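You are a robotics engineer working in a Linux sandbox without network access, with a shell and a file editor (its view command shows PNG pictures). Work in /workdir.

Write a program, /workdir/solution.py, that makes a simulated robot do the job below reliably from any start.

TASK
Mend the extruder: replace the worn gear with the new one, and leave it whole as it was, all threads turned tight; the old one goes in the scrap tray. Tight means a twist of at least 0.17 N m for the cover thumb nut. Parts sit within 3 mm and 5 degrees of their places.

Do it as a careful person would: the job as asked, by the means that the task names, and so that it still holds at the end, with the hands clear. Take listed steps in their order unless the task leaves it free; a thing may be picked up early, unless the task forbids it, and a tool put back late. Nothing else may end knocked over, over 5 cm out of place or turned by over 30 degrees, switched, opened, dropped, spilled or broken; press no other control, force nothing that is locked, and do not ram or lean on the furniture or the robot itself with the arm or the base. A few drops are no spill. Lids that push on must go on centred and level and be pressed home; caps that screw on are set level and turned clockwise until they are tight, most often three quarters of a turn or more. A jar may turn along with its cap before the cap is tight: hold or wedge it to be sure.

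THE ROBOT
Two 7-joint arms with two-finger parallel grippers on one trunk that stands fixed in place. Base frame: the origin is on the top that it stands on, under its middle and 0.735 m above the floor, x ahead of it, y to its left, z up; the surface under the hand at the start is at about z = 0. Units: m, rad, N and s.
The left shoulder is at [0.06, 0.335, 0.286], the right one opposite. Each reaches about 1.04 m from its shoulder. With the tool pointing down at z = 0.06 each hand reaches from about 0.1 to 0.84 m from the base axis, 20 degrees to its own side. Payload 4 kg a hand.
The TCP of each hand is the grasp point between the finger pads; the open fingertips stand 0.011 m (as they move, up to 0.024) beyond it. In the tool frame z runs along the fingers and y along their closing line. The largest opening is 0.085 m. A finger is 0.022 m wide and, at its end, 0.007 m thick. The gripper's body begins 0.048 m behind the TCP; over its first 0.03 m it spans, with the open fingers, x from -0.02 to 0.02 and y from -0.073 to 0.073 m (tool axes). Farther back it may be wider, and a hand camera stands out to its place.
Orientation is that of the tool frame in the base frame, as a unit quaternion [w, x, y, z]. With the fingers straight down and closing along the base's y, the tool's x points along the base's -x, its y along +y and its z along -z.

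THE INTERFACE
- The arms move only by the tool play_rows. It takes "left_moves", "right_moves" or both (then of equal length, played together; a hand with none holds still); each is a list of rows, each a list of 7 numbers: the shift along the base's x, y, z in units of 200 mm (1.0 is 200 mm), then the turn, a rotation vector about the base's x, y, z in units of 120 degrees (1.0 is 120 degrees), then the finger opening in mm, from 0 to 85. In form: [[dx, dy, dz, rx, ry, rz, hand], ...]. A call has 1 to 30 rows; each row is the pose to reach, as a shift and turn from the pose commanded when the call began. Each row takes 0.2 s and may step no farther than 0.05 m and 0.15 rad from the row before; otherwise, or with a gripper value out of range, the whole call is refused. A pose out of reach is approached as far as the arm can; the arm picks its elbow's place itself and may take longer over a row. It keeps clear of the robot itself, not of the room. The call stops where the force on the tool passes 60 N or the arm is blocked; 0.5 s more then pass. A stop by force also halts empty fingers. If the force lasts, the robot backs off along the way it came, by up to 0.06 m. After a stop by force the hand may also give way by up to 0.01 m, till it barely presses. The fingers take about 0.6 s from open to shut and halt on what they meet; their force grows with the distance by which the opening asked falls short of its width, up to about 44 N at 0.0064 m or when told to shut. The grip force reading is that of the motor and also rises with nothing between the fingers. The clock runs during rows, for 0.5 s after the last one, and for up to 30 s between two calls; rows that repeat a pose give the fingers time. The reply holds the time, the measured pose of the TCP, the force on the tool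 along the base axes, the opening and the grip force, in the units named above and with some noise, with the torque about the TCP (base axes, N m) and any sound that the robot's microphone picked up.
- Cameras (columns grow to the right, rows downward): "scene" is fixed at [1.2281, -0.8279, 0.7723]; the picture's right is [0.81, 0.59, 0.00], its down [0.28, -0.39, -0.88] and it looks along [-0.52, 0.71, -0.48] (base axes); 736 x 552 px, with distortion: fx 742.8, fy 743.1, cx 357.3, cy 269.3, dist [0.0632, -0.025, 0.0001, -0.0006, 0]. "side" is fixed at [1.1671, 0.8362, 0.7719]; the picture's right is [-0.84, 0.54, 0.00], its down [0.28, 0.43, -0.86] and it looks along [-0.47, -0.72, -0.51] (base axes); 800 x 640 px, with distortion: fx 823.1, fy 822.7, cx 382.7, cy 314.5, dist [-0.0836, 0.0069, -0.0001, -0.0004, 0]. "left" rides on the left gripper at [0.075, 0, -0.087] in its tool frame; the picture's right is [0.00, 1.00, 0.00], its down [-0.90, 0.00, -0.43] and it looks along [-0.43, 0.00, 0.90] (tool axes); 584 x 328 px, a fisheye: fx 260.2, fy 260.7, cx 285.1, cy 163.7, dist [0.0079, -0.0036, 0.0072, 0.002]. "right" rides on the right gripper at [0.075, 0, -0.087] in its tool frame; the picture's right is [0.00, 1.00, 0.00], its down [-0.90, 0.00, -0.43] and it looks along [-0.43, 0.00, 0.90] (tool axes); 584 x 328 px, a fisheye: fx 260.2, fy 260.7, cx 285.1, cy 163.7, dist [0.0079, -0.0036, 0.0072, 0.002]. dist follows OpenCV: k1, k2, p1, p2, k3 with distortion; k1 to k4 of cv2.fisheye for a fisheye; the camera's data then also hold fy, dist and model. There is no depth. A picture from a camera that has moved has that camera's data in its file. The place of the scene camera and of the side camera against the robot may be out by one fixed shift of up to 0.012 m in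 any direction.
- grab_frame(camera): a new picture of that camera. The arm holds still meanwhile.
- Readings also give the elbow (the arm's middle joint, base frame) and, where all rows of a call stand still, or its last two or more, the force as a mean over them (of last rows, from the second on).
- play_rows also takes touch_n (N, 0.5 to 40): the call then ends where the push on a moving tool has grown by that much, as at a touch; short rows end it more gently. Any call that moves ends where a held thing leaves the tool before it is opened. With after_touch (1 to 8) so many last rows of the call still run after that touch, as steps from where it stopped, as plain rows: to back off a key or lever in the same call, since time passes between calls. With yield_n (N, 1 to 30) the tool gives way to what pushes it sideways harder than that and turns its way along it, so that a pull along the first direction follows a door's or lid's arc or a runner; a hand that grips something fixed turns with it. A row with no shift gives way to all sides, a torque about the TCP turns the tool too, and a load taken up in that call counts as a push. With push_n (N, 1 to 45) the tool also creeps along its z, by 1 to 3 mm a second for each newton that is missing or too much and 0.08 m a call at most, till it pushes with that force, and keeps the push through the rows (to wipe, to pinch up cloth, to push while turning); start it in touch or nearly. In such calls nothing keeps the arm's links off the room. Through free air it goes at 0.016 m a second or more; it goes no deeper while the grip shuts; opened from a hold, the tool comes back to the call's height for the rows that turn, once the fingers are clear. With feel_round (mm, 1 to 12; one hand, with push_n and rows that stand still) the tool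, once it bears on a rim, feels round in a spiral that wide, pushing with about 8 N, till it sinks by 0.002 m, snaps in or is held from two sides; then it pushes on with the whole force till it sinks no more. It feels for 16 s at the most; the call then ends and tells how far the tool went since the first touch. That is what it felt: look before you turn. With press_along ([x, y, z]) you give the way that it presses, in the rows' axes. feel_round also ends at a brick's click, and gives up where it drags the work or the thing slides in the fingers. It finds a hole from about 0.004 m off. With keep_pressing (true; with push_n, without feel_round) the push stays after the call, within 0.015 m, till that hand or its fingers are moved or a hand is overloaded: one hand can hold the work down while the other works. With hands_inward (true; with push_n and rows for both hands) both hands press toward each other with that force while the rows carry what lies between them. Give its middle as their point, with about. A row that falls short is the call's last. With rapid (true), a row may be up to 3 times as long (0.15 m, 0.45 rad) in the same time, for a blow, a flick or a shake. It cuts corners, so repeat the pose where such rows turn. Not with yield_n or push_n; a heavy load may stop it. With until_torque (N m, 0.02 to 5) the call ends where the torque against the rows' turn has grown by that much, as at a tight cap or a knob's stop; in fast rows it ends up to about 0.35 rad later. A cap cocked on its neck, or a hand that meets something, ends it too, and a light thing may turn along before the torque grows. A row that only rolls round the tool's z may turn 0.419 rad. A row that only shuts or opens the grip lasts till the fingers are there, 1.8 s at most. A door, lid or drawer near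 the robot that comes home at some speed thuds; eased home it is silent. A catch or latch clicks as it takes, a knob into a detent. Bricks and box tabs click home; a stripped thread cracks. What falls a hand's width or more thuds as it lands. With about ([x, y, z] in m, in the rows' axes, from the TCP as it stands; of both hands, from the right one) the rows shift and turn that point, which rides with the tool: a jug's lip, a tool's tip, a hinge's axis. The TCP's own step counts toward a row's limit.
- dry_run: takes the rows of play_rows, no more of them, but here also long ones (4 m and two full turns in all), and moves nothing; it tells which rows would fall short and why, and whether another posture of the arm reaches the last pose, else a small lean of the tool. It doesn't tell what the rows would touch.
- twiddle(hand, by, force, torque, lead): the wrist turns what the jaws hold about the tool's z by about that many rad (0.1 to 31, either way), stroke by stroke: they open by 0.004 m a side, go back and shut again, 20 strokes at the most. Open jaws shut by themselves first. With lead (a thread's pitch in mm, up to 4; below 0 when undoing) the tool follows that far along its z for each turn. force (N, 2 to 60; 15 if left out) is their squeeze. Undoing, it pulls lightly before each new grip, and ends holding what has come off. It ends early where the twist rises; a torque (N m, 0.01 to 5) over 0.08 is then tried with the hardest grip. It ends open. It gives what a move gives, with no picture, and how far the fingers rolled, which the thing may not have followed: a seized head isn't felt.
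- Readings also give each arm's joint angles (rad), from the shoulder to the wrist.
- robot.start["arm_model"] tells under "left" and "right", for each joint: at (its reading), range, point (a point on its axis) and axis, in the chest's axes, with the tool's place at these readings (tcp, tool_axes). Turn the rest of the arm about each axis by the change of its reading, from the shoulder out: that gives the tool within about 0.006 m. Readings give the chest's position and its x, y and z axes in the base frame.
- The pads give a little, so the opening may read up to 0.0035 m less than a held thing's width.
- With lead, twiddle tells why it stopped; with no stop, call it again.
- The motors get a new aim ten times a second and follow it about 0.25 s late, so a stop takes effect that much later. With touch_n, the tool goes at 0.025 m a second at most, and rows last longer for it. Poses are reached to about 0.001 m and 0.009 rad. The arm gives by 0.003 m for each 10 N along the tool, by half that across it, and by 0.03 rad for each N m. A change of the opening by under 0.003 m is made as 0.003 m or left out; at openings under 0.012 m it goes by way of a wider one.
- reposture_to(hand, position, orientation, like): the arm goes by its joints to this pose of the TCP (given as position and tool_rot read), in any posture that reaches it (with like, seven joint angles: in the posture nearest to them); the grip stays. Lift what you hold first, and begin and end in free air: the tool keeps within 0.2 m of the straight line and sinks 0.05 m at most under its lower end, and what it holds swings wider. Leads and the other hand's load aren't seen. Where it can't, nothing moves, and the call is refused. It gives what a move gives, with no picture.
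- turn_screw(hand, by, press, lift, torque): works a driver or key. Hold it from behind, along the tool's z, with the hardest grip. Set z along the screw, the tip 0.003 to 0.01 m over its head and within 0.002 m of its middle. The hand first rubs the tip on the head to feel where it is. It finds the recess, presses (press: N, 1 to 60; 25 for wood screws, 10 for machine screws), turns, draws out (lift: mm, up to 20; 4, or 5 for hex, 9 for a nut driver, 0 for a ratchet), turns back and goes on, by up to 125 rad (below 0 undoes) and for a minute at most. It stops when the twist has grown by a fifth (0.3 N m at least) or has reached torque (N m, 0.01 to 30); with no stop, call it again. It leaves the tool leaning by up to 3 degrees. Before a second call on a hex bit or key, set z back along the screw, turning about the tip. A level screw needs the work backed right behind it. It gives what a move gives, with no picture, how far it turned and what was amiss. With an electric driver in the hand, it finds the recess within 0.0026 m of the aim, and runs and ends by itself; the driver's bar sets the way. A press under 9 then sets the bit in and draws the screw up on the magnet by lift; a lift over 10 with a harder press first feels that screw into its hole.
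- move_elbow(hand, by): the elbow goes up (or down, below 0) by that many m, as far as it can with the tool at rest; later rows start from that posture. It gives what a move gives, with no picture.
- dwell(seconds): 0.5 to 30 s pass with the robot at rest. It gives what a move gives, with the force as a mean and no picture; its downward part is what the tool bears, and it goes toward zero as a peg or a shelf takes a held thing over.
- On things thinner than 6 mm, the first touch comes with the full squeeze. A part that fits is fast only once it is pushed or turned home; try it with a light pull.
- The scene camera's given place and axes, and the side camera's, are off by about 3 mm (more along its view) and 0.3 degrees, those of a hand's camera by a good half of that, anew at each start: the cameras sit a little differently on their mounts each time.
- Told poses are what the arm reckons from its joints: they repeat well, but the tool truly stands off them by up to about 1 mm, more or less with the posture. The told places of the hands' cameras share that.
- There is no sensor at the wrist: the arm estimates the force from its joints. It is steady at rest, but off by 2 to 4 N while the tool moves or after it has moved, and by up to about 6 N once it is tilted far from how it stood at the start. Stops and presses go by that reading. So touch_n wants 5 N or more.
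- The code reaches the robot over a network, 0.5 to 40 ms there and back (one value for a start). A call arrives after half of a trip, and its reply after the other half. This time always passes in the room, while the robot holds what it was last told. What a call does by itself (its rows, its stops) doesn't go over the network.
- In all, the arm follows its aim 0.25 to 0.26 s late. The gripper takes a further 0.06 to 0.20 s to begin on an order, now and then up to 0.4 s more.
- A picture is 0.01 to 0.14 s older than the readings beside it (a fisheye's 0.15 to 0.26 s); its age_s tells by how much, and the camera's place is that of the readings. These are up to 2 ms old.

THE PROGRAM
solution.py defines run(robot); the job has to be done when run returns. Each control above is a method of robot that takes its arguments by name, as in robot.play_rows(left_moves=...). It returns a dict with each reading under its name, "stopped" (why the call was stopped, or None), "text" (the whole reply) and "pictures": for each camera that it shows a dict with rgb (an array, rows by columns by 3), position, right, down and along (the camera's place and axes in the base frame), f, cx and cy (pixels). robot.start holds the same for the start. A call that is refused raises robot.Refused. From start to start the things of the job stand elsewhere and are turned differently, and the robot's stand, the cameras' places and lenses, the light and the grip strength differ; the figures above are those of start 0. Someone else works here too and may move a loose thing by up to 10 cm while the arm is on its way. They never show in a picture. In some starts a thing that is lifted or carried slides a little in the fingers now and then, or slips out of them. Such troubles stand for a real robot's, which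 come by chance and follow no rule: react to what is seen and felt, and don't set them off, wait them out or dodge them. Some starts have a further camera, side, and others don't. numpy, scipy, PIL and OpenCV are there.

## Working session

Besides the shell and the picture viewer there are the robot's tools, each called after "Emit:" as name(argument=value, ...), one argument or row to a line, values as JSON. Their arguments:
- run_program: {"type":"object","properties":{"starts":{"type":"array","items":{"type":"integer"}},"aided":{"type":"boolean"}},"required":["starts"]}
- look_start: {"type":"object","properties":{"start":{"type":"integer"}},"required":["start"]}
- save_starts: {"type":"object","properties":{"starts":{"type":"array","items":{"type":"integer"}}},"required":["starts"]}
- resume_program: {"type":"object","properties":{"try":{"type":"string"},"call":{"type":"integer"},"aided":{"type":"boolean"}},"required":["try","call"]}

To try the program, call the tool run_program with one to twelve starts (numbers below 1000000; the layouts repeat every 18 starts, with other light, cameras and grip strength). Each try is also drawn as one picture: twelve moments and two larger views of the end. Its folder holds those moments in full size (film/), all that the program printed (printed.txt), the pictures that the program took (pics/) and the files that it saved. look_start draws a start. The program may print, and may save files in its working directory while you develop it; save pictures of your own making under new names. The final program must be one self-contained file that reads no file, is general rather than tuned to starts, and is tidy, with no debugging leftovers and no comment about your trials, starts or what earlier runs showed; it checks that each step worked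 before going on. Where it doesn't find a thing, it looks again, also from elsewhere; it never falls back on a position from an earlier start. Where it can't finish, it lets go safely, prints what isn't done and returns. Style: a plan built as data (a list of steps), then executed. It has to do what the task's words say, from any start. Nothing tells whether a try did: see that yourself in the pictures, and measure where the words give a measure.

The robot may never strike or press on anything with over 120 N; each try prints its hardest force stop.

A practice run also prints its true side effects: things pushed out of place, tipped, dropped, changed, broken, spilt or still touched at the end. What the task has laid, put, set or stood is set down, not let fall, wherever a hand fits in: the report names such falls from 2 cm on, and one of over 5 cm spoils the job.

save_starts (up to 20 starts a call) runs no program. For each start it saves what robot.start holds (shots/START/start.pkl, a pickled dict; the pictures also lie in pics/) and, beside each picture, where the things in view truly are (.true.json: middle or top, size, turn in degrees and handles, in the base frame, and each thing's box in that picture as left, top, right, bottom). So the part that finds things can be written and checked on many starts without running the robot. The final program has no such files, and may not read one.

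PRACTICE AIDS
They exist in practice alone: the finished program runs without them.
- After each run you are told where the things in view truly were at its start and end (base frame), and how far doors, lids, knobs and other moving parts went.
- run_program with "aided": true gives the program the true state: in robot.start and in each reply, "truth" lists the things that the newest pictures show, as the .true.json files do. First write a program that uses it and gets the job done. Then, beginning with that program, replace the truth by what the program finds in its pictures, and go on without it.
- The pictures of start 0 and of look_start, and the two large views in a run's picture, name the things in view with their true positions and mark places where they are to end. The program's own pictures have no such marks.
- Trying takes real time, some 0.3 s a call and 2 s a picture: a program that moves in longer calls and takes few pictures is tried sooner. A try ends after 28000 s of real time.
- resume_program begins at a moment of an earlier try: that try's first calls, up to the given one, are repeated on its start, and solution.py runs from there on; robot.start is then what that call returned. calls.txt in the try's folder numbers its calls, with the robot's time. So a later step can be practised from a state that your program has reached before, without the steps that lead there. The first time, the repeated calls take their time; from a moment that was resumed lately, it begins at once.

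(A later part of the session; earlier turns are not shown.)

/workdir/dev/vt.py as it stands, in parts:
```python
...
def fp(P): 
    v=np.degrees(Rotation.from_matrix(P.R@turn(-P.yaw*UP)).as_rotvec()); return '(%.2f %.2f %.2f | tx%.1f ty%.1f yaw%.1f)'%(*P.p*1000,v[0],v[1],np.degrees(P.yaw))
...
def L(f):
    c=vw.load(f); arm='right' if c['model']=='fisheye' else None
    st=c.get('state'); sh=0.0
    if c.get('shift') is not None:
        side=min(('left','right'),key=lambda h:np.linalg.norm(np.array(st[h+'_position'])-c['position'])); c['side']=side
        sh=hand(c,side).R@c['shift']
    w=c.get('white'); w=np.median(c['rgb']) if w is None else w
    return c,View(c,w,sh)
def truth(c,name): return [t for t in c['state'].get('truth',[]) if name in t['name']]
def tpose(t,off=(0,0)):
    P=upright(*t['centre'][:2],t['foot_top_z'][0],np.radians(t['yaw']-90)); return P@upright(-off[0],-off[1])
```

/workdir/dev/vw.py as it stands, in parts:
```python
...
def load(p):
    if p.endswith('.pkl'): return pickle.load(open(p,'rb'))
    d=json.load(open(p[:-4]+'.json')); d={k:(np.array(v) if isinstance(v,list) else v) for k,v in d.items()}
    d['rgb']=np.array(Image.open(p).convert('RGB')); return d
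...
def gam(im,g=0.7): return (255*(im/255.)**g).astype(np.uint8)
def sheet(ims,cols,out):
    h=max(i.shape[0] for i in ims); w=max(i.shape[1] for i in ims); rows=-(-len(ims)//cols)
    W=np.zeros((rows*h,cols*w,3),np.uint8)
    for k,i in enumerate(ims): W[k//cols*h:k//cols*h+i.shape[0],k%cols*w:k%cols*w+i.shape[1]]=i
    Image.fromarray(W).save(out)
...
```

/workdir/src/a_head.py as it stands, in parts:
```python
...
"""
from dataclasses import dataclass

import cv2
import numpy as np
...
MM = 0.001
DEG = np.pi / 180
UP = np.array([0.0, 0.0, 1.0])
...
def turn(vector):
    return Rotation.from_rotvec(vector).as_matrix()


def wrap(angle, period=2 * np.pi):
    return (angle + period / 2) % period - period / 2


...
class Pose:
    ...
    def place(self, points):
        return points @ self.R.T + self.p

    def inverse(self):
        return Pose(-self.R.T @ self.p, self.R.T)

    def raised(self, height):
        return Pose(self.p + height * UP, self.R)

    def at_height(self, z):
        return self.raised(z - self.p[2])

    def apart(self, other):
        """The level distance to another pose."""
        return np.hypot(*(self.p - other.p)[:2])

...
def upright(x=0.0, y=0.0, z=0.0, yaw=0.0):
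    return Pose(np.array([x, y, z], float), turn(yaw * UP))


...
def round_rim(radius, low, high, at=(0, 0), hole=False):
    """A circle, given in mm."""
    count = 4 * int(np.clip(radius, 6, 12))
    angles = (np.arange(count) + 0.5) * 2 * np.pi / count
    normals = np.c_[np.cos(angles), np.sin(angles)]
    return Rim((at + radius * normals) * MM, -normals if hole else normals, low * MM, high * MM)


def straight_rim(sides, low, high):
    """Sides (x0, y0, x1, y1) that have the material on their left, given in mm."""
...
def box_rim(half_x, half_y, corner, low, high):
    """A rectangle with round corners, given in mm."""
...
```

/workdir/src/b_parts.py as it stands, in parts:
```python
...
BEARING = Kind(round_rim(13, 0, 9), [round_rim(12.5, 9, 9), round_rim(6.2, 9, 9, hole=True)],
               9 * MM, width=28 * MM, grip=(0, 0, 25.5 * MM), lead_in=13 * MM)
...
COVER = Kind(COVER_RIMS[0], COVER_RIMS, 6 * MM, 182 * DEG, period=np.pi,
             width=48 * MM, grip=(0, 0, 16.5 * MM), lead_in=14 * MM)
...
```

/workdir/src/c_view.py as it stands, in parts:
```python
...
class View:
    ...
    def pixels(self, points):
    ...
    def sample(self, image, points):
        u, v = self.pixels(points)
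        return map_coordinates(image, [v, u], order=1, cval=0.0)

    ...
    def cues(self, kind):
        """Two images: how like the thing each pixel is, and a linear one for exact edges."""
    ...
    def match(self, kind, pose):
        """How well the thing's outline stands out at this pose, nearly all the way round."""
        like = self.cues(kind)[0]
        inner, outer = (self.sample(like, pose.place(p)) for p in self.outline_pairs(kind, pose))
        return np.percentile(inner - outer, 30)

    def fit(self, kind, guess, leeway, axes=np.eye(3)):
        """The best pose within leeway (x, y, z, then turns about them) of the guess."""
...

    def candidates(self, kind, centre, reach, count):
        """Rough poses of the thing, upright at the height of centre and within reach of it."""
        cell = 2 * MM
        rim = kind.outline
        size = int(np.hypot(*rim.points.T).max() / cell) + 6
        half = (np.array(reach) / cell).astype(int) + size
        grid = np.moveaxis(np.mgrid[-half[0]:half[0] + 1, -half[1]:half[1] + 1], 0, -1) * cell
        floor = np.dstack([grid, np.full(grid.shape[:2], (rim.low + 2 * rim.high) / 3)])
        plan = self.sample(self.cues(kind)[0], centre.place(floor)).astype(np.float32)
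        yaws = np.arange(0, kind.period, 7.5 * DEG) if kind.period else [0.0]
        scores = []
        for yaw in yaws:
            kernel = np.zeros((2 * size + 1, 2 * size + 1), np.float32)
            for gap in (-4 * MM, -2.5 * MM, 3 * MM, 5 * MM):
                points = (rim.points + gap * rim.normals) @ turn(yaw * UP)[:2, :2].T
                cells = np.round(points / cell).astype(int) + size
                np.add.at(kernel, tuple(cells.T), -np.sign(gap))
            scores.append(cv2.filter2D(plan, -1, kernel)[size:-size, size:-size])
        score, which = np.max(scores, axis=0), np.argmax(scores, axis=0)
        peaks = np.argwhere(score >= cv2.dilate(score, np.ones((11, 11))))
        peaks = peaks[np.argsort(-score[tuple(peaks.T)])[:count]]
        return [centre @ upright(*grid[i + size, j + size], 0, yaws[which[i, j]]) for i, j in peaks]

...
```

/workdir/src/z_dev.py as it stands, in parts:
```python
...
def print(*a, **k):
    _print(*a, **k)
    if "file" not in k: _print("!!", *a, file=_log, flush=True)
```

View /workdir/v/a.png

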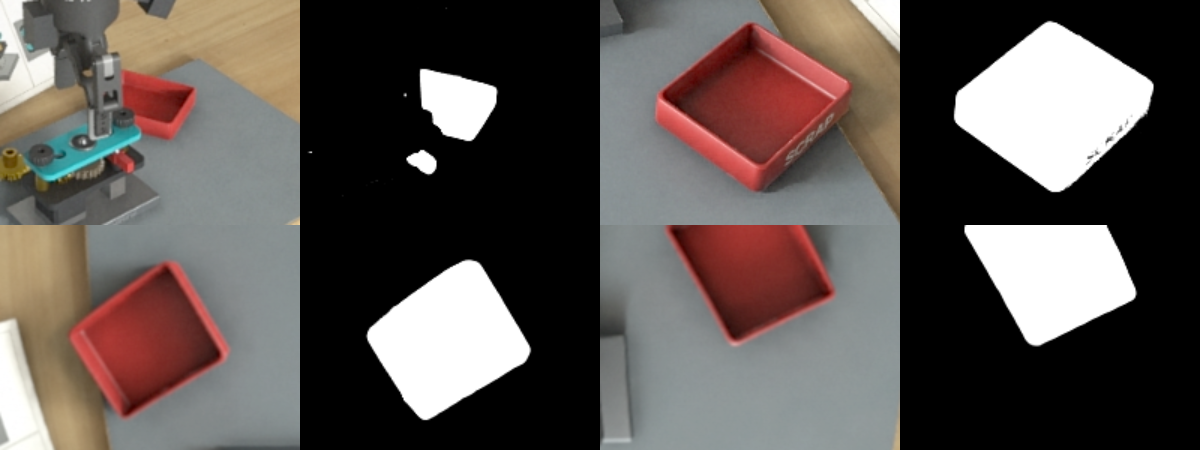

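```bash
cd /workdir; python3 - <<'E'
exec(open('/workdir/dev/vt.py').read())
ims=[]
for run,ns in (('011_start5',(15,17,18,62,63,64)),('011_start13',(47,48,50,45,125,126)),('011_start1',(16,17,36,37,38,39))):
  for n in ns:
    c,v=L(f'runs/{run}/p{n:03d}.pkl')
    t=truth(c,'bearing')
    if not t: continue
    P=tpose(t[0]); Q=v.fit(BEARING,P,[.004,.004,0,0,0,0])
    print(run,n,fp(P),'d%.1f'%(Q.apart(P)*1000),'m %.2f %.2f'%(v.match(BEARING,P),v.match(BEARING,Q)))
    u,w=v.pixels(P.p); s=int(260*.03/np.linalg.norm(P.p-v.position))
    M=np.float32([[100/s,0,100-u*100/s],[0,100/s,100-w*100/s]])
    ims.append(vw.gam(cv2.warpAffine(c['rgb'],M,(200,200),flags=cv2.INTER_CUBIC)))
vw.sheet(ims,6,'v/a.png')
E
```

```text
011_start5 15 (556.00 -272.00 11.00 | tx0.0 ty0.0 yaw-16.0) d1.1 m 0.50 0.52
011_start5 17 (556.00 -272.00 11.00 | tx0.0 ty0.0 yaw-16.0) d1.6 m 0.28 0.49
011_start5 18 (556.00 -272.00 11.00 | tx0.0 ty0.0 yaw-16.0) d0.6 m 0.54 0.55
011_start5 62 (556.00 -272.00 11.00 | tx0.0 ty0.0 yaw-16.0) d2.4 m 0.43 0.74
011_start5 63 (556.00 -272.00 11.00 | tx0.0 ty0.0 yaw-16.0) d2.0 m 0.64 0.55
011_start5 64 (556.00 -272.00 11.00 | tx0.0 ty0.0 yaw-16.0) d1.1 m 0.53 0.55
011_start13 47 (561.00 -173.00 11.00 | tx0.0 ty0.0 yaw-27.0) d1.3 m 0.48 0.74
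011_start13 48 (561.00 -173.00 11.00 | tx0.0 ty0.0 yaw-27.0) d1.6 m 0.29 0.69
011_start13 50 (561.00 -173.00 11.00 | tx0.0 ty0.0 yaw-27.0) d1.6 m 0.56 0.62
011_start13 45 (550.00 -279.00 11.00 | tx0.0 ty0.0 yaw0.0) d0.6 m 0.95 0.95
011_start13 125 (561.00 -173.00 11.00 | tx0.0 ty0.0 yaw-27.0) d2.5 m 0.35 0.65
011_start13 126 (561.00 -173.00 11.00 | tx0.0 ty0.0 yaw-27.0) d0.6 m 0.61 0.52
011_start1 16 (550.00 -280.00 11.00 | tx0.0 ty0.0 yaw0.0) d0.8 m 1.18 1.28
011_start1 17 (550.00 -280.00 11.00 | tx0.0 ty0.0 yaw0.0) d1.8 m 1.06 1.13
011_start1 36 (550.00 -280.00 11.00 | tx0.0 ty0.0 yaw0.0) d2.5 m 0.00 0.00
011_start1 37 (550.00 -280.00 11.00 | tx0.0 ty0.0 yaw0.0) d1.4 m 0.77 1.02
011_start1 38 (550.00 -280.00 11.00 | tx0.0 ty0.0 yaw0.0) d1.0 m 0.92 0.93
011_start1 39 (551.00 -280.00 41.00 | tx0.0 ty0.0 yaw0.0) d0.5 m 1.40 1.40
```

View /workdir/v/a.png

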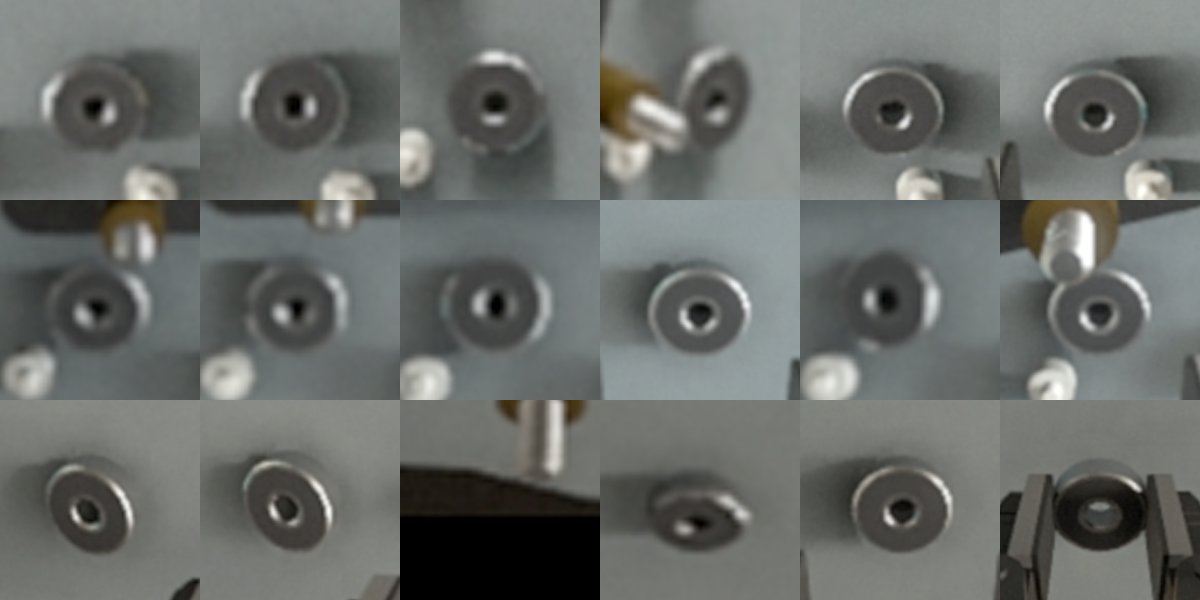

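```bash
cd /workdir; dev/lg 011_start14 316 335 400 | grep "until\|carry" | sed "s/{'hand.*1.0}//; s/carry_out<carry_out/TWIDDLE/; s/{'until_torque': 0.25}//; s/F(.*) Tz/Tz/" | cut -c1-260; echo; for s in 1 3 5 6 7 8 9 11 12 13 14; do echo -n "$s: "; grep "fingers rolled" runs/011_start$s/log.txt | sed "s/.*fingers rolled: \([-0-9.]*\)', 'strokes: \([0-9]*\).*stopped: \(.\{12\}\).*/\1 x\2 \3;/" | cut -c1-40| tr '\n' ' '; grep "grip_seen new gear" runs/011_start$s/log.txt | awk '{printf "%s ", $9}'; echo; done; grep "STEP install new" runs/011_start6/log.txt; dev/lg 011_start6 185 250 | grep -v "PIC\|feel_down short\|truth" | sed 's/F(.*) Tz[-0-9.]*//' | awk '/STEP install new/{p=1} p' | head -40 | cut -c1-110
```

```text
  #316 r roll<tighten  (520.7 -73.0 128.2) yaw104.5 Tz-0.11 o=24.0/41 w=-1.19 ez=0.54 
  #319 r roll<tighten  (522.9 -72.2 128.9) yaw-140.7 Tz0.05 o=24.0/41 w=0.18 ez=0.61 ['row 6: the torque grew by the amount asked
  #322 r roll<tighten  (522.9 -73.3 128.8) yaw-14.5 Tz-0.22 o=24.3/40 w=1.80 ez=0.55 ['row 3: the torque grew by the amount asked
  #324 r TWIDDLE  (521.0 -72.6 128.5) yaw128.0 Tz-0.27 o=35.7/0 w=-1.24 ez=0.61 ['fingers rolled: 3.002', 'strokes: 2']
  #326 r TWIDDLE  (521.4 -73.5 128.2) yaw76.4 tilt0.5 Tz-0.14 o=35.7/0 w=-2.00 ez=0.60 ['fingers rolled: 3.002', 'strokes: 3']
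  #328 r TWIDDLE  (522.4 -72.9 128.5) yaw23.9 Tz-0.02 o=35.7/0 w=-2.79 ez=0.58 ['fingers rolled: 3.002', 'strokes: 2']
  #330 r TWIDDLE  (521.4 -73.4 128.5) yaw31.6 Tz-0.22 o=35.7/0 w=-2.68 ez=0.59 ['fingers rolled: 3.002', 'strokes: 3']
  #332 r TWIDDLE  (521.7 -73.3 129.7) yaw39.6 Tz-0.08 o=36.0/0 w=-2.57 ez=0.59 ['fingers rolled: 3.002', 'strokes: 3']
  #334 r TWIDDLE  (521.5 -73.6 128.0) yaw47.3 Tz-0.18 o=35.7/0 w=-2.46 ez=0.59 ['fingers rolled: 3.002', 'strokes: 3']

1: 0.017 x2 the twist at; 0.0 x2 the twist at; yaw105.0 yaw104.7 
3: 0.0 x2 the twist at; 0.0 x2 the twist at; yaw89.8 yaw90.1 
5:   #404 t=667.4 r carry_out<carry_out {'h   #406 t=685.8 r carry_out<carry_out {'h   #408 t=703.7 r carry_out<carry_out {'h 2.321 x4 the twist at; 0.017 x2 the twist at; 0.017 x2 the twist at; yaw-83.5 yaw-83.1 
6: 0.017 x2 the twist at; 0.0 x2 the twist at; yaw-116.4 yaw70.1 yaw70.4 
7: 0.0 x2 the twist at; 0.035 x2 the twist at; yaw90.1 yaw87.0 
8: 0.017 x2 the twist at; 0.017 x2 the twist at; yaw89.0 yaw89.2 
9: 0.035 x2 the twist at; 0.017 x2 the twist at; yaw89.8 yaw89.5 
11: 0.017 x2 the twist at; 0.017 x2 the twist at; yaw91.6 yaw90.9 
12: yaw89.9 yaw90.9 
13: 0.0 x2 the twist at; 0.035 x2 the twist at; yaw73.4 yaw73.3 
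14:   #324 t=550.4 r carry_out<carry_out {'h   #326 t=568.5 r carry_out<carry_out {'h   #328 t=586.2 r carry_out<carry_out {'h   #330 t=610.6 r carry_out<carry_out {'h   #332 t=635.7 r carry_out<carry_out {'h   #334 t=659.8 r carry_out<carry_out {'h 0.035 x2 the twist at; 0.035 x2 the twist at; yaw81.6 yaw81.5 
STEP install new gear call 212
STEP install new gear call 212
  #213 l glide  (429.7 368.3 299.2) yaw88.2  o=29.5/0 w=-1.63 ez=0.70 
  #214 r glide  (493.3 157.4 166.9) yaw-90.6  o=29.5/0 w=0.61 ez=0.52 
  #215 r glide  (493.7 157.8 90.2) yaw-90.6  o=29.5/0 w=0.59 ez=0.50 
    = spot new gear (491.6 156.7 11.0) yaw-7.3 m1.00
  #217 r glide  (491.6 157.1 90.6) yaw-91.1  o=29.5/0 w=0.58 ez=0.50 
  #218 r feel_down {7} (491.8 157.2 44.8) yaw-91.1  o=29.5/0 w=0.57 ez=0.48 
  #219 r set_jaws<take_loose  (491.7 157.0 45.8) yaw-91.1  o=0.0/36 w=0.57 ez=0.48 
!! install new gear: the fingers did not get hold of the new gear
  #220 r set_jaws<recover  (491.7 157.0 45.8) yaw-91.1  o=30.0/0 w=0.57 ez=0.48 
  #221 r glide  (491.0 157.2 168.2) yaw-91.1  o=30.0/0 w=0.60 ez=0.53 
  #222 r glide  (491.3 157.1 90.3) yaw-97.2  o=30.0/0 w=0.49 ez=0.50 
    = spot new gear None
    = spot new gear (494.0 218.3 11.0) yaw-16.2 m1.00
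!! install new gear: the new gear has moved out of the right hand's reach
  #224 r glide  (491.7 157.0 168.4) yaw-97.2  o=30.0/0 w=0.51 ez=0.53 
  #225 r glide  (430.0 -369.8 300.2) yaw-97.3  o=30.0/0 w=1.52 ez=0.70 
  #226 l glide  (493.7 217.7 167.9) yaw91.6  o=29.5/0 w=-1.09 ez=0.65 
  #227 l glide  (494.1 218.5 90.1) yaw91.9  o=29.5/0 w=-1.03 ez=0.63 
    = spot new gear (496.9 220.4 11.0) yaw-25.0 m1.00
  #229 l glide  (497.1 220.0 90.4) yaw83.2  o=29.5/0 w=-1.15 ez=0.62 
    = spot new gear (497.3 220.9 11.0) yaw-25.9 m1.00
  #231 l feel_down {7} (497.6 221.0 45.3) yaw83.2  o=29.5/0 w=-1.12 ez=0.60 
  #232 l set_jaws<take_loose  (497.6 221.1 45.2) yaw83.2  o=15.6/44 w=-1.12 ez=0.60 
  #233 l glide  (497.4 220.5 75.8) yaw83.2  o=15.6/44 w=-1.14 ez=0.62 
    = grip_seen new gear depth0 (-2.1 -1.6 -34.2) yaw-116.4
  #235 l glide  (497.4 220.9 167.9) yaw83.2  o=15.6/45 w=-1.22 ez=0.65 
  #236 l glide  (488.2 121.7 168.3) yaw98.0  o=15.6/45 w=-0.78 ez=0.64 
  #237 l glide  (488.2 122.2 84.9) yaw98.4  o=15.1/45 w=-0.73 ez=0.61 
  #239 l feel_down {6} (487.9 122.3 54.9) yaw98.4  o=15.1/45 w=-0.71 ez=0.60 
  #240 l feel_down {6} (488.3 122.5 45.3) yaw98.4  o=15.1/45 w=-0.70 ez=0.59 ['row 7 (left hand): TOUCH']
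  #241 l set_jaws<let_go  (488.2 122.5 45.2) yaw98.4  o=30.5/0 w=-0.70 ez=0.59 
  #242 l glide  (487.7 122.6 90.2) yaw98.4  o=30.5/0 w=-0.73 ez=0.61 
    = spot new gear (493.0 122.6 11.0) yaw-26.9 m1.00
  #244 l glide  (487.9 122.4 167.9) yaw98.4  o=30.5/0 w=-0.77 ez=0.64 
  #245 l glide  (429.6 368.3 300.2) yaw98.4  o=30.5/0 w=-1.46 ez=0.70 
  #246 r glide  (492.5 122.3 167.6) yaw-81.1  o=30.0/0 w=0.78 ez=0.55 
  #247 r glide  (493.3 122.9 90.2) yaw-80.6  o=30.0/0 w=0.77 ez=0.52 
    = spot new gear (489.2 119.8 11.0) yaw-19.5 m1.00
  #249 r glide  (489.0 120.1 90.5) yaw-91.6  o=30.0/0 w=0.59 ez=0.53 
```

```bash
cd /workdir; python3 - <<'E'
exec(open('/workdir/dev/vt.py').read())
import re
for run in ('011_start8','011_start14','011_start13','010_start0','011_start11'):
    out=[]
    for f in sorted(glob.glob(f'runs/{run}/p*.pkl')):
        st=pickle.load(open(f,'rb'))['state']
        for t in st.get('truth',[]):
            if 'body' in t['name']: out.append((int(st['t']),round(t['centre'][0]*1000),round(t['centre'][1]*1000),t['yaw']))
    r=[o for i,o in enumerate(out) if i==0 or o[1:]!=out[i-1][1:]]
    print(run,r[:14])
    # cover at the start and at inspection, by vision
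    fs=sorted(glob.glob(f'runs/{run}/p*.pkl'))
    S=pickle.load(open(sorted(glob.glob(f'runs/{run}/state*.pk'))[-1],'rb')); F=Pose(*S['frame'])
    c,v=L(fs[-1]); P=v.fit(COVER,F.raised(.095),[.005,.005,.008,0,0,.07]); print('   frame',fp(F),'cover at end',fp(F.inverse()@P))
E
```

```text
011_start8 [(11, 570, -120, 90.0), (164, 571, -120, 90.0), (649, 572, -120, 90.0), (780, 571, -119, 91.0)]
   frame (570.69 -118.83 0.00 | tx0.0 ty0.0 yaw0.1) cover at end (1.88 0.14 94.64 | tx0.0 ty0.0 yaw0.9)
011_start14 [(11, 520, -20, 90.0), (272, 520, -20, 91.0), (722, 520, -22, 92.0), (863, 521, -20, 91.0)]
   frame (520.86 -20.48 0.00 | tx0.0 ty0.0 yaw-0.1) cover at end (0.01 -0.35 95.08 | tx0.0 ty0.0 yaw0.8)
011_start13 [(8, 570, -70, 90.0), (908, 570, -70, 89.0), (1045, 569, -69, 90.0)]
   frame (569.67 -70.27 0.00 | tx0.0 ty0.0 yaw-0.0) cover at end (-0.88 1.17 94.43 | tx0.0 ty0.0 yaw0.6)
010_start0 [(7, 570, -70, 90.0), (166, 570, -70, 89.0), (304, 570, -69, 89.0), (853, 569, -69, 89.0)]
   frame (570.10 -69.06 0.00 | tx0.0 ty0.0 yaw0.2) cover at end (-0.80 1.21 94.78 | tx0.0 ty0.0 yaw-1.1)
011_start11 [(7, 570, -70, 90.0), (599, 570, -71, 89.0), (740, 570, -70, 90.0)]
   frame (570.34 -70.00 0.00 | tx0.0 ty0.0 yaw0.1) cover at end (-0.44 -0.44 95.63 | tx0.0 ty0.0 yaw-0.4)
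```

```bash
cd /workdir; cp solution.py dev/sol_011.py; grep -n "^ *25[6-9]\b" runs/011_start12/calls.txt | cut -c1-150; cat > solution.py <<'E'
import numpy as np
def run(robot):
    R=dict(robot.start); cmd=np.array(R['right_position'])
    def go(p,o,step=.03,**k):
        nonlocal cmd
        d=np.array(p)-cmd; n=max(1,int(np.ceil(np.linalg.norm(d)/step)))
        rows=[[*(d*min(i/n,1)/.2),0,0,0,o] for i in range(1,n+3)]
        r=robot.play_rows(right_moves=[[float(x) for x in q] for q in rows],**k); cmd=np.array(p,float); return r
    x,y,z=cmd
    for o in (85,73,62,48,28,16,0):
        go((x-.07,y,.05),o); out=[]
        e=24-57.15*(1-np.sqrt(1-((o-12.4)/114.3)**2))
        for dz in (2,-2,-5):
            r=go((x-.07,y,(11+e+dz)/1000),o,.005); out.append((round(r['right_position'][2]*1000-11,1),round(r['right_force'][2],1)))
        print(o,'model %.1f'%e,out); go((x-.07,y,.05),o)
    for h in (23,22,21,20):
        go((.4947,-.0088,.06),62); go((.4947,-.0088,(11+h)/1000),62,.005); r=go(cmd,0); r=go(cmd,0)
        a=(round(r['right_position'][2]*1000-11,1),r['right_opening'],r['right_force'][2])
        if r['right_opening']>.04:
            r=go(cmd+[0,0,.03],0); p=robot.grab_frame(camera='right'); t=[t for t in p['truth'] if t['name']=='gear cover'][0]
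            a+=(r['right_opening'],t['foot_top_z'],t['tilt'],r['right_position'][2]); go(cmd-[0,0,.03],0,.005); go(cmd,62)
        else: go(cmd+[0,0,.02],0)
        print(h,a); go(cmd+[0,0,.02],62)
    r=go((.43,-.2,.3),85); print(r['right_joint angles'])
    r=robot.reposture_to(hand='right',position=[.43,-.37,.3],orientation=[0,.7071,.7071,0],like=[-.3,.5,-.3,1.5,.2,1.3,1.4]); print(r['text'])
E
```

```text
256:256 428.8 s play_rows
257:257 430.7 s play_rows
258:258 432.0 s play_rows
259:259 432.0 s grab_frame
```

Emit:
resume_program(
  try="011_start12",
  call=258,
  aided=true,
)

```text
start 12: the program ran to its end; ended at 529 s after 73 calls; force stops 0; side effects: none; picture: runs/012_start12/film.png
truly, at the start (base frame, m): new gear middle [0.431, -0.26, 0.024], turned -127.0 degrees; idler arm middle [0.53, -0.149, 0.086], turned 90.0 degrees; shaft bearing middle [0.52, -0.17, 0.099], turned 90.0 degrees; gear cover middle [0.52, -0.17, 0.098], turned 90.0 degrees; cover thumb nut middle [0.52, -0.222, 0.108], turned 90.0 degrees; cover thumb nut middle [0.52, -0.118, 0.108], turned 90.0 degrees; worn gear middle [0.52, -0.17, 0.082], turned 90.0 degrees; extruder scrap top [0.595, 0.055, 0.015], turned 90.0 degrees; scrap tray middle [0.595, 0.055, 0.023], turned 90.0 degrees; leaflet middle [0.242, -0.174, 0.133], turned 93.0 degrees; extruder body middle [0.52, -0.17, 0.059], turned 90.0 degrees; extruder service board middle [0.52, -0.17, 0.011], turned 90.0 degrees
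truly, at the end (base frame, m): new gear middle [0.519, -0.17, 0.082], turned -126.0 degrees; idler arm middle [0.529, -0.149, 0.086], turned 90.0 degrees; shaft bearing middle [0.519, -0.17, 0.099], turned 90.0 degrees; gear cover middle [0.495, -0.008, 0.014], turned 90.0 degrees; cover thumb nut middle [0.566, -0.297, 0.018], turned 175.0 degrees; cover thumb nut middle [0.625, -0.299, 0.018], turned 178.0 degrees; worn gear middle [0.596, 0.057, 0.028], turned 89.0 degrees; extruder scrap top [0.596, 0.055, 0.015], turned 90.0 degrees; extruder body middle [0.519, -0.17, 0.059], turned 90.0 degrees; leaflet middle [0.242, -0.174, 0.133], turned 93.0 degrees; extruder service board middle [0.521, -0.17, 0.011], turned 90.0 degrees
85 model 11.0 [(15.2, 3.3), (14.0, 7.2), (12.8, 11.4)]
73 model 15.3 [(17.6, 0.7), (14.4, 3.3), (14.3, 7.3)]
62 model 18.3 [(21.1, 0.5), (17.5, 2.6), (17.3, 8.8)]
48 model 21.2 [(23.9, -0.1), (20.6, 1.4), (20.5, 8.5)]
28 model 23.5 [(26.4, -1.5), (22.9, 0.9), (22.9, 7.3)]
16 model 24.0 [(26.7, -0.1), (23.4, 2.7), (23.4, 8.9)]
0 model 23.7 [(26.0, 1.0), (23.2, 4.0), (23.1, 10.3)]
23 (23.8, 0.048, 0.8, 0.048, [0.04, 0.047], 0, 0.0643)
22 (22.5, 0.048, -0.2, 0.048, [0.041, 0.047], 0, 0.0631)
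21 (21.6, 0.048, 0.7, 0.048, [0.041, 0.047], 0, 0.0627)
20 (20.7, 0.048, 0.2, 0.048, [0.041, 0.047], 0, 0.0612)
[-0.401, 0.377, -1.031, 1.611, 0.332, 1.342, 0.897]
t: 529.2
left_position: [0.4297, 0.3682, 0.2997]
left_tool_rot: [-0.001, -0.621, 0.784, 0.0]
left_force: [-0.9, 0.4, 0.5]
left_torque: [-0.02, -0.26, -0.14]
left_opening: 0.0852
left_gripper_force: 0.1
left_joint angles: [-0.094, 0.168, 0.016, 1.696, -0.003, 1.276, 1.911]
left_elbow: [0.1302, 0.342, 0.7009]
right_position: [0.4299, -0.3699, 0.2999]
right_tool_rot: [-0.002, 0.708, 0.706, -0.001]
right_force: [-1.1, 0.4, -1.0]
right_torque: [-0.05, -0.09, 0.01]
right_opening: 0.0852
right_gripper_force: 0.0
right_joint angles: [-0.586, 0.218, -0.585, 1.676, 0.124, 1.288, 1.546]
right_elbow: [0.129, -0.384, 0.697]
chest position: [0.0001, -0.0001, 0.2858]
chest axes: [[1.0, 0.0, 0.0], [0.0, 1.0, 0.0], [0.0, 0.0, 1.0]]
```

```bash
cd /workdir; mkdir -p dev/src_011 && cp src/* dev/src_011/; cat > src/b_parts.py <<'E'
# ---------------------------------------------------------------- the things of the job

WIDEST = 85 * MM


@dataclass(eq=False)
class Grasp:
    """A way to hold a part: the hand's pose in the part's frame and the width between the pads."""
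    hand: Pose
    width: float

    @property
    def opening(self):
        return min(self.width + 14 * MM, WIDEST)


def grasp_at(x, y, z, width, yaw=-90):
    """A grasp, given in mm and degrees."""
    return Grasp(upright(x * MM, y * MM, z * MM, yaw * DEG), width * MM)


@dataclass(eq=False)
class Kind:
    """What a thing looks like and how it is held."""
    outline: Rim
    details: list               # the rims by which its pose is measured
    height: float
    hue: float = None           # None for dark things
    saturation: tuple = (0.3, 1.0)
    period: float = 0.0         # the turn after which it looks the same, 0 if round
    teeth: int = 0
    grasps: tuple = ()          # the one for fitting it, then others for getting it out of a corner
    lead_in: float = 0.0        # how far it slides down its shaft, pins or studs


def gear_kind(hue, saturation):
    hub = [round_rim(7.7, 25, 25), round_rim(4.46, 25, 25, hole=True)]
    return Kind(round_rim(19, 0, 8), hub, 25 * MM, hue, saturation, teeth=20,
                grasps=(grasp_at(0, 0, 34.5, 16),), lead_in=37 * MM)


NEW_GEAR = gear_kind(43 * DEG, (0.5, 1.0))
WORN_GEAR = gear_kind(26 * DEG, (0.15, 0.5))
NUT = Kind(round_rim(12.2, 0, 14), [round_rim(11.9, 0.5, 14), round_rim(3, 14, 14)], 14 * MM,
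           grasps=(grasp_at(0, 0, 25.5, 24.6),), lead_in=7 * MM)
BEARING = Kind(round_rim(13, 0, 9), [round_rim(12.5, 9, 9), round_rim(6.2, 9, 9, hole=True)],
               9 * MM, grasps=(grasp_at(0, 0, 24.5, 28),), lead_in=13 * MM)
COVER_RIMS = [box_rim(24, 62, 11, 0, 6), round_rim(14.4, 0, 6, hole=True),
              round_rim(7.9, 0, 6, (0, -30.9), hole=True),
              round_rim(7.9, 0, 6, (0, 30.9), hole=True)]
COVER = Kind(COVER_RIMS[0], COVER_RIMS, 6 * MM, 182 * DEG, period=np.pi, lead_in=14 * MM,
             grasps=(grasp_at(0, 0, 16.5, 48), grasp_at(0, 38, 16.5, 48),
                     grasp_at(16.6, 0, 24, 14.7)))
IDLER_RIMS = [straight_rim([(-27, -6, -6, -6), (6, -6, 26, -6), (27, -4, 46, -4), (46, -3, 46, 3),
                            (46, 4, 27, 4), (26, 6, -27, 6), (-27, 5, -27, -5)], 0, 11),
              round_rim(3, 11, 11, (-21, 0), hole=True), round_rim(3, 11, 11, (21, 0), hole=True)]
IDLER = Kind(IDLER_RIMS[0], IDLER_RIMS, 11 * MM, 2 * DEG, period=2 * np.pi, lead_in=15 * MM,
             grasps=(grasp_at(9.5, 0, 16.5, 73), grasp_at(20, 0, 26, 12, yaw=0),
                     grasp_at(-20, 0, 26, 12, yaw=0)))
TRAY_RIM = box_rim(50, 42.5, 6, 0, 24)
TRAY = Kind(TRAY_RIM, [TRAY_RIM], 24 * MM, 2 * DEG, period=np.pi)
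TRAY_FLOOR = 4 * MM
PITCH = 1 * MM


@dataclass(eq=False)
class Thing:
    """A thing of the job, and what is known of it."""
    name: str
    kind: Kind
    seat: Pose = None           # its place in the extruder's frame
    seated: bool = False
    pose: Pose = None           # where it was last seen or left, in the base frame
    lost: bool = False          # it has to be looked for, near that pose first
    undone: float = 0.0         # of a nut: how far it has been turned back, at most


def job_things():
    return {thing.name: thing for thing in [
        Thing("first nut", NUT, upright(0, -0.052, 0.101), seated=True),
        Thing("second nut", NUT, upright(0, 0.052, 0.101), seated=True),
        Thing("cover", COVER, upright(0, 0, 0.095), seated=True),
        Thing("bearing", BEARING, upright(0, 0, 0.094), seated=True),
        Thing("idler", IDLER, upright(0, 0.0263, 0.080), seated=True),
        Thing("worn gear", WORN_GEAR, upright(0, 0, 0.069), seated=True),
        Thing("new gear", NEW_GEAR, upright(0, 0, 0.069)),
        Thing("tray", TRAY)]}


# The service board and what is fixed to it, in the extruder's frame. A block is given as x, y,
# half its length in x, half its length in y and the height of its top.
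BOARD_TOP = 0.011
BOARD_HALF = np.array([0.15, 0.30])
EXTRUDER_BLOCKS = [(0, 0, 0.042, 0.072, 0.020), (0, 0, 0.028, 0.066, 0.110)]
REST_BLOCKS = [(-0.108, -0.117, 0.014, 0.004, 0.020), (-0.108, -0.199, 0.014, 0.004, 0.020),
               (-0.031, -0.124, 0.007, 0.007, 0.040)]
COVER_REST = upright(-0.108, -0.158, 0.020)
E
python3 - <<'E'
def sub(f,a,b):
    s=open(f).read(); assert s.count(a)==1,(f,a,s.count(a)); open(f,'w').write(s.replace(a,b))
f='/workdir/src/c_view.py'
s=open(f).read()
i=s.index('    def candidates(')
s=s[:i]+'''    def candidates(self, kind, centre, reach):
        """Rough poses of the thing, upright at the height of centre and within reach of it."""
        cell = 2 * MM
        rim, like = kind.outline, self.cues(kind)[0]
        size = int(np.hypot(*rim.points.T).max() / cell) + 6
        half = (np.array(reach) / cell).astype(int) + size
        grid = np.moveaxis(np.mgrid[-half[0]:half[0] + 1, -half[1]:half[1] + 1], 0, -1) * cell
        planes = [np.dstack([grid, np.full(grid.shape[:2], z)]) for z in (rim.low, rim.high)]
        planes = planes[1:] if kind is BEARING else planes
        plan = np.min([self.sample(like, centre.place(plane)) for plane in planes], axis=0)
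        yaws = np.arange(-0.5 * kind.period, 0.5 * kind.period, 7.5 * DEG) if kind.period else [0]
        scores = []
        for yaw in yaws:
            kernel = np.zeros((2 * size + 1, 2 * size + 1), np.float32)
            for gap in (-4 * MM, -2.5 * MM, 3 * MM, 5 * MM):
                points = (rim.points + gap * rim.normals) @ turn(yaw * UP)[:2, :2].T
                cells = np.round(points / cell).astype(int) + size
                np.add.at(kernel, tuple(cells.T), -np.sign(gap) / (2 * len(points)))
            scores.append(cv2.filter2D(plan, -1, kernel)[size:-size, size:-size])
        score, which = np.max(scores, axis=0), np.argmax(scores, axis=0)
        peaks = np.argwhere(score >= np.maximum(cv2.dilate(score, np.ones((11, 11))), 0.25))
        peaks = peaks[np.argsort(-score[tuple(peaks.T)])]
        return [centre @ upright(*grid[i + size, j + size], 0, yaws[which[i, j]]) for i, j in peaks]

    def find(self, kind, centre, reach, possible=lambda pose: True):
        """The possible pose near centre at which the thing is seen most clearly, or None."""
        rough = filter(possible, self.candidates(kind, centre, reach))
        leeway = [5 * MM, 5 * MM, 0, 0, 0, 6 * DEG if kind.period else 0]
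        poses = [self.fit(kind, pose, leeway) for pose in islice(rough, 4)]
        best = max(poses, key=lambda pose: self.match(kind, pose), default=None)
        return best if best is not None and self.match(kind, best) > 0.33 else None

    def clear_of_fingers(self, pose):
        """Whether a hand camera shows this place above the dark fingers."""
        return self.pixels(pose.p)[1] < self.data["cy"] + 0.04 * self.data["fy"]


'''
open(f,'w').write(s.rstrip('\n')+'\n')
sub('/workdir/src/a_head.py','from dataclasses import dataclass\n','from dataclasses import dataclass\nfrom itertools import islice\n')
sub('/workdir/src/a_head.py','''    def apart(self, other):''','''    def levelled(self):
        return upright(*self.p, self.yaw)

    def apart(self, other):''')
E
cat > src/d_arm.py <<'E'


# ---------------------------------------------------------------- moving

class Setback(Exception):
    """A step did not work out and has to be tried again."""


FINGERS_DOWN = np.diag([-1.0, 1.0, -1.0])
TRAVEL_HEIGHT = 0.168
WAITING_HEIGHT = 0.35
REACH = 0.675
WRIST_RANGE = 2.55
ELBOW_UP = [0.0, 0.2, 0.0, 1.6, 0.0, 1.3, 1.5]      # joint angles that are far from all limits


def finger_length(opening):
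    """How far the fingertips stand below the TCP."""
    return 23.4 * MM - 12.4 * MM * ((opening - 12 * MM) / (73 * MM)) ** 2


def gripper_shape(opening):
    """Points on the underside of the fingers, links, body and camera, and on its line of sight."""
    half, tips = opening / 2, -finger_length(opening) - 2 * MM
    sides = [(0.011, half, tips), (0.011, half + 0.013, tips), (0.014, half + 0.022, 0.005),
             (0.020, half + 0.032, 0.028), (0.030, 0.030, 0.080), (0.065, 0.020, 0.078)]
    points = [(x * i, y * j, z) for x, y, z in sides for i in (-1, 0, 1) for j in (-1, 1)]
    camera = [(-0.097, -0.02, 0.080), (-0.097, 0.02, 0.080), (-0.025, 0, 0.03), (-0.04, 0, 0.06)]
    return np.array(points + camera)


class Arm:
    """One arm, moved by absolute poses of its hand."""

    def __init__(self, robot, side, readings):
        self.robot, self.side, self.readings = robot, side, readings
        model = readings["arm_model"][side]
        self.shoulder = np.add(readings["chest position"], model["point"][1])
        self.wrist_sense = -np.sign(np.dot(model["axis"][6], model["tool_axes"][2]))
        self.easy_yaw = np.sign(self.shoulder[1]) * 90 * DEG    # the camera toward the other arm
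        self.camera_shift = np.zeros(3)
        self.cramped = False    # a joint has come to its end
        self.held = None        # the thing in the fingers
        self.grasp = None       # how it was taken
        self.grip = None        # its pose in the hand's frame
        self.jaws = min(self.opening, WIDEST)
        self.aim, self.landings = self.pose, 1

    @property
    def pose(self):
        w, x, y, z = self.readings[self.side + "_tool_rot"]
        return Pose(np.array(self.readings[self.side + "_position"]),
                    Rotation.from_quat([x, y, z, w]).as_matrix() @ FINGERS_DOWN)

    @property
    def opening(self):
        return self.readings[self.side + "_opening"]

    @property
    def wrist(self):
        """The last joint's angle, counted anticlockwise from above."""
        return self.wrist_sense * self.readings[self.side + "_joint angles"][6]

    @property
    def waiting_pose(self):
        return upright(0.43, 1.1 * self.shoulder[1], WAITING_HEIGHT, self.easy_yaw)

    def reaches(self, pose, margin=0.0):
        return np.hypot(*(pose.p - self.shoulder)[:2]) <= REACH - margin

    def wrist_for(self, pose):
        """About where the wrist would stand with the hand at this pose."""
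        here, there = self.aim.p - self.shoulder, pose.p - self.shoulder
        swing = np.arctan2(there[1], there[0]) - np.arctan2(here[1], here[0])
        return wrap(self.wrist + pose.yaw - self.aim.yaw - swing)

    def strain(self, pose):
        """How awkward this pose of the hand is."""
        return abs(wrap(pose.yaw - self.easy_yaw)) + 10 * max(abs(self.wrist_for(pose)) - 2.3, 0)

    def call(self, control, **arguments):
        reply = getattr(self.robot, control)(**arguments)
        self.readings.update(reply)
        return reply

    def play(self, steps, **options):
        """Plays rows of (shift, rotation vector, opening) and returns why they stopped."""
        rows = [[*map(float, shift / 0.2), *map(float, spin / (120 * DEG)), float(jaws / MM)]
                for shift, spin, jaws in steps]
        reply = self.call("play_rows", **{self.side + "_moves": rows}, **options)
        shift, spin, self.jaws = steps[-1]
        self.cramped = "out of reach" in reply["text"]
        if reply["stopped"] and "touch_n" in options and not spin.any():
            part = (self.pose.p - self.aim.p) @ shift / (shift @ shift)
            self.aim = Pose(self.aim.p + part * shift, self.aim.R)
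        elif reply["stopped"] or self.cramped:
            self.aim, self.landings = self.pose, 1
        else:
            self.aim = Pose(self.aim.p + shift, turn(spin) @ self.aim.R)
        if self.held and self.opening < 0.6 * self.grasp.width:
            thing, self.held = self.held, None
            thing.pose, thing.seated, thing.lost = self.pose @ self.grip, False, True
            raise Setback(f"the {thing.name} slipped out of the fingers")
        if self.cramped:
            raise Setback(f"the {self.side} hand could not reach its aim")
        return reply["stopped"]

    def move(self, target, step=0.04, **options):
        """A straight move that ends at rest. Returns why it stopped early, if it did."""
        while True:
            shift = target.p - self.aim.p
            spin = Rotation.from_matrix(target.R @ self.aim.R.T).as_rotvec()
            if "touch_n" in options and np.linalg.norm(spin) < 0.01:
                spin = np.zeros(3)
            count = int(np.ceil(max(np.linalg.norm(shift) / step, np.linalg.norm(spin) / 0.14, 1)))
            parts = [min(i / count, 1) for i in range(1, min(count + 1, 30) + 1)]
            stopped = self.play([(shift * t, spin * t, self.jaws) for t in parts], **options)
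            if stopped or parts[-1] == 1:
                return stopped

    def glide(self, target):
        """A move through free air. Each landing tells a little better where the arm aims."""
        if self.move(target):
            raise Setback(f"the {self.side} hand met something on its way")
        error = self.pose.p - self.aim.p
        self.landings = 1 if np.linalg.norm(error) > 2 * MM else min(self.landings + 1, 4)
        spin = Rotation.from_matrix(self.pose.R @ self.aim.R.T).as_rotvec()
        self.aim = Pose(self.aim.p + error / self.landings, turn(spin / self.landings) @ self.aim.R)

    def roll(self, angle, jaws=None, at=None, **options):
        """Sets the fingers, rights the hand at a place close by, then rolls it about its axis."""
        jaws = self.jaws if jaws is None else jaws
        hand = self.aim if at is None else upright(*at.p, self.aim.yaw)
        count, still = int(np.ceil(abs(angle) / 0.4)), np.zeros(3)
        if at is not None:
            self.jaws = jaws
            self.play([(still, still, jaws)])
            self.move(hand)
        steps = [(still, hand.R[:, 2] * angle * i / max(count, 1), jaws) for i in range(count + 1)]
        return self.play(steps, **options)

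    def set_jaws(self, opening):
        self.play([(np.zeros(3), np.zeros(3), opening)] * 2)

    def close_on(self, grasp):
        """Shuts the fingers and tells whether they found what the grasp is meant for."""
        self.set_jaws(0)
        return abs(self.opening - grasp.width) < 2.5 * MM

    def let_go(self):
        self.held = None
        self.set_jaws(self.grasp.opening)

    def rise(self, height=TRAVEL_HEIGHT):
        if self.aim.p[2] < height - 2 * MM:
            self.glide(self.aim.levelled().at_height(height))

    def travel(self, target, jaws=None):
        """Up, across and down to the target, turning the way that the wrist allows."""
        far = self.aim.apart(target) > 8 * MM or abs(wrap(target.yaw - self.aim.yaw)) > 15 * DEG
        if far:
            self.rise()
        self.jaws = self.jaws if jaws is None else jaws
        if far:
            roll = self.wrist_for(target) - self.wrist
            if abs(roll) > 1.2 and self.roll(roll):
                raise Setback(f"the {self.side} hand met something on its way")
            if target.p[2] < TRAVEL_HEIGHT - 2 * MM:
                self.glide(target.at_height(TRAVEL_HEIGHT))
        self.glide(target)

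    def stand_by(self):
        if self.aim.apart(self.waiting_pose) > 0.02:
            self.travel(self.waiting_pose)

    def unwind(self):
        """Goes to the waiting pose by the joints, into a posture that leaves them all room."""
        self.cramped = False
        self.rise(WAITING_HEIGHT - 0.03)
        x, y, z, w = Rotation.from_matrix(self.waiting_pose.R @ FINGERS_DOWN).as_quat().tolist()
        self.call("reposture_to", hand=self.side, position=self.waiting_pose.p.tolist(),
                  orientation=[w, x, y, z], like=ELBOW_UP)
        self.aim, self.landings = self.pose, 1

    def feel_down(self, target, beyond, force, gently_from=10 * MM):
        """Sinks to the target or a little beyond, by touch. Returns how far above it that ended."""
        for _ in range(3):
            before, stopped = self.pose.p[2], None
            if before - target.p[2] > gently_from + 5 * MM:
                stopped = self.move(target.raised(gently_from), 5 * MM, touch_n=force)
            if not stopped and self.aim.p[2] - target.p[2] + beyond > 0.1 * MM:
                stopped = self.move(target.raised(-beyond), 2 * MM, touch_n=force)
            if not stopped or self.pose.p[2] - target.p[2] < 2 * MM or before - self.pose.p[2] < MM:
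                break
        return self.pose.p[2] - target.p[2]

    def relax(self):
        """Takes the sideways strain off something that the fingers hold in its seat."""
        strain = (self.pose.p - self.aim.p) * [1, 1, 0]
        if np.linalg.norm(strain) > 0.5 * MM:
            self.move(Pose(self.aim.p + 1.3 * strain, self.aim.R))

    def tug(self):
        """Pulls lightly on the nut in the fingers and tells whether it came along."""
        start, height = self.aim, self.pose.p[2]
        self.move(start.raised(5 * MM), 2.5 * MM)
        if self.pose.p[2] - height > 3.6 * MM:
            return True
        self.move(start, 5 * MM)
        return False
E
```

```text
(no output)
```

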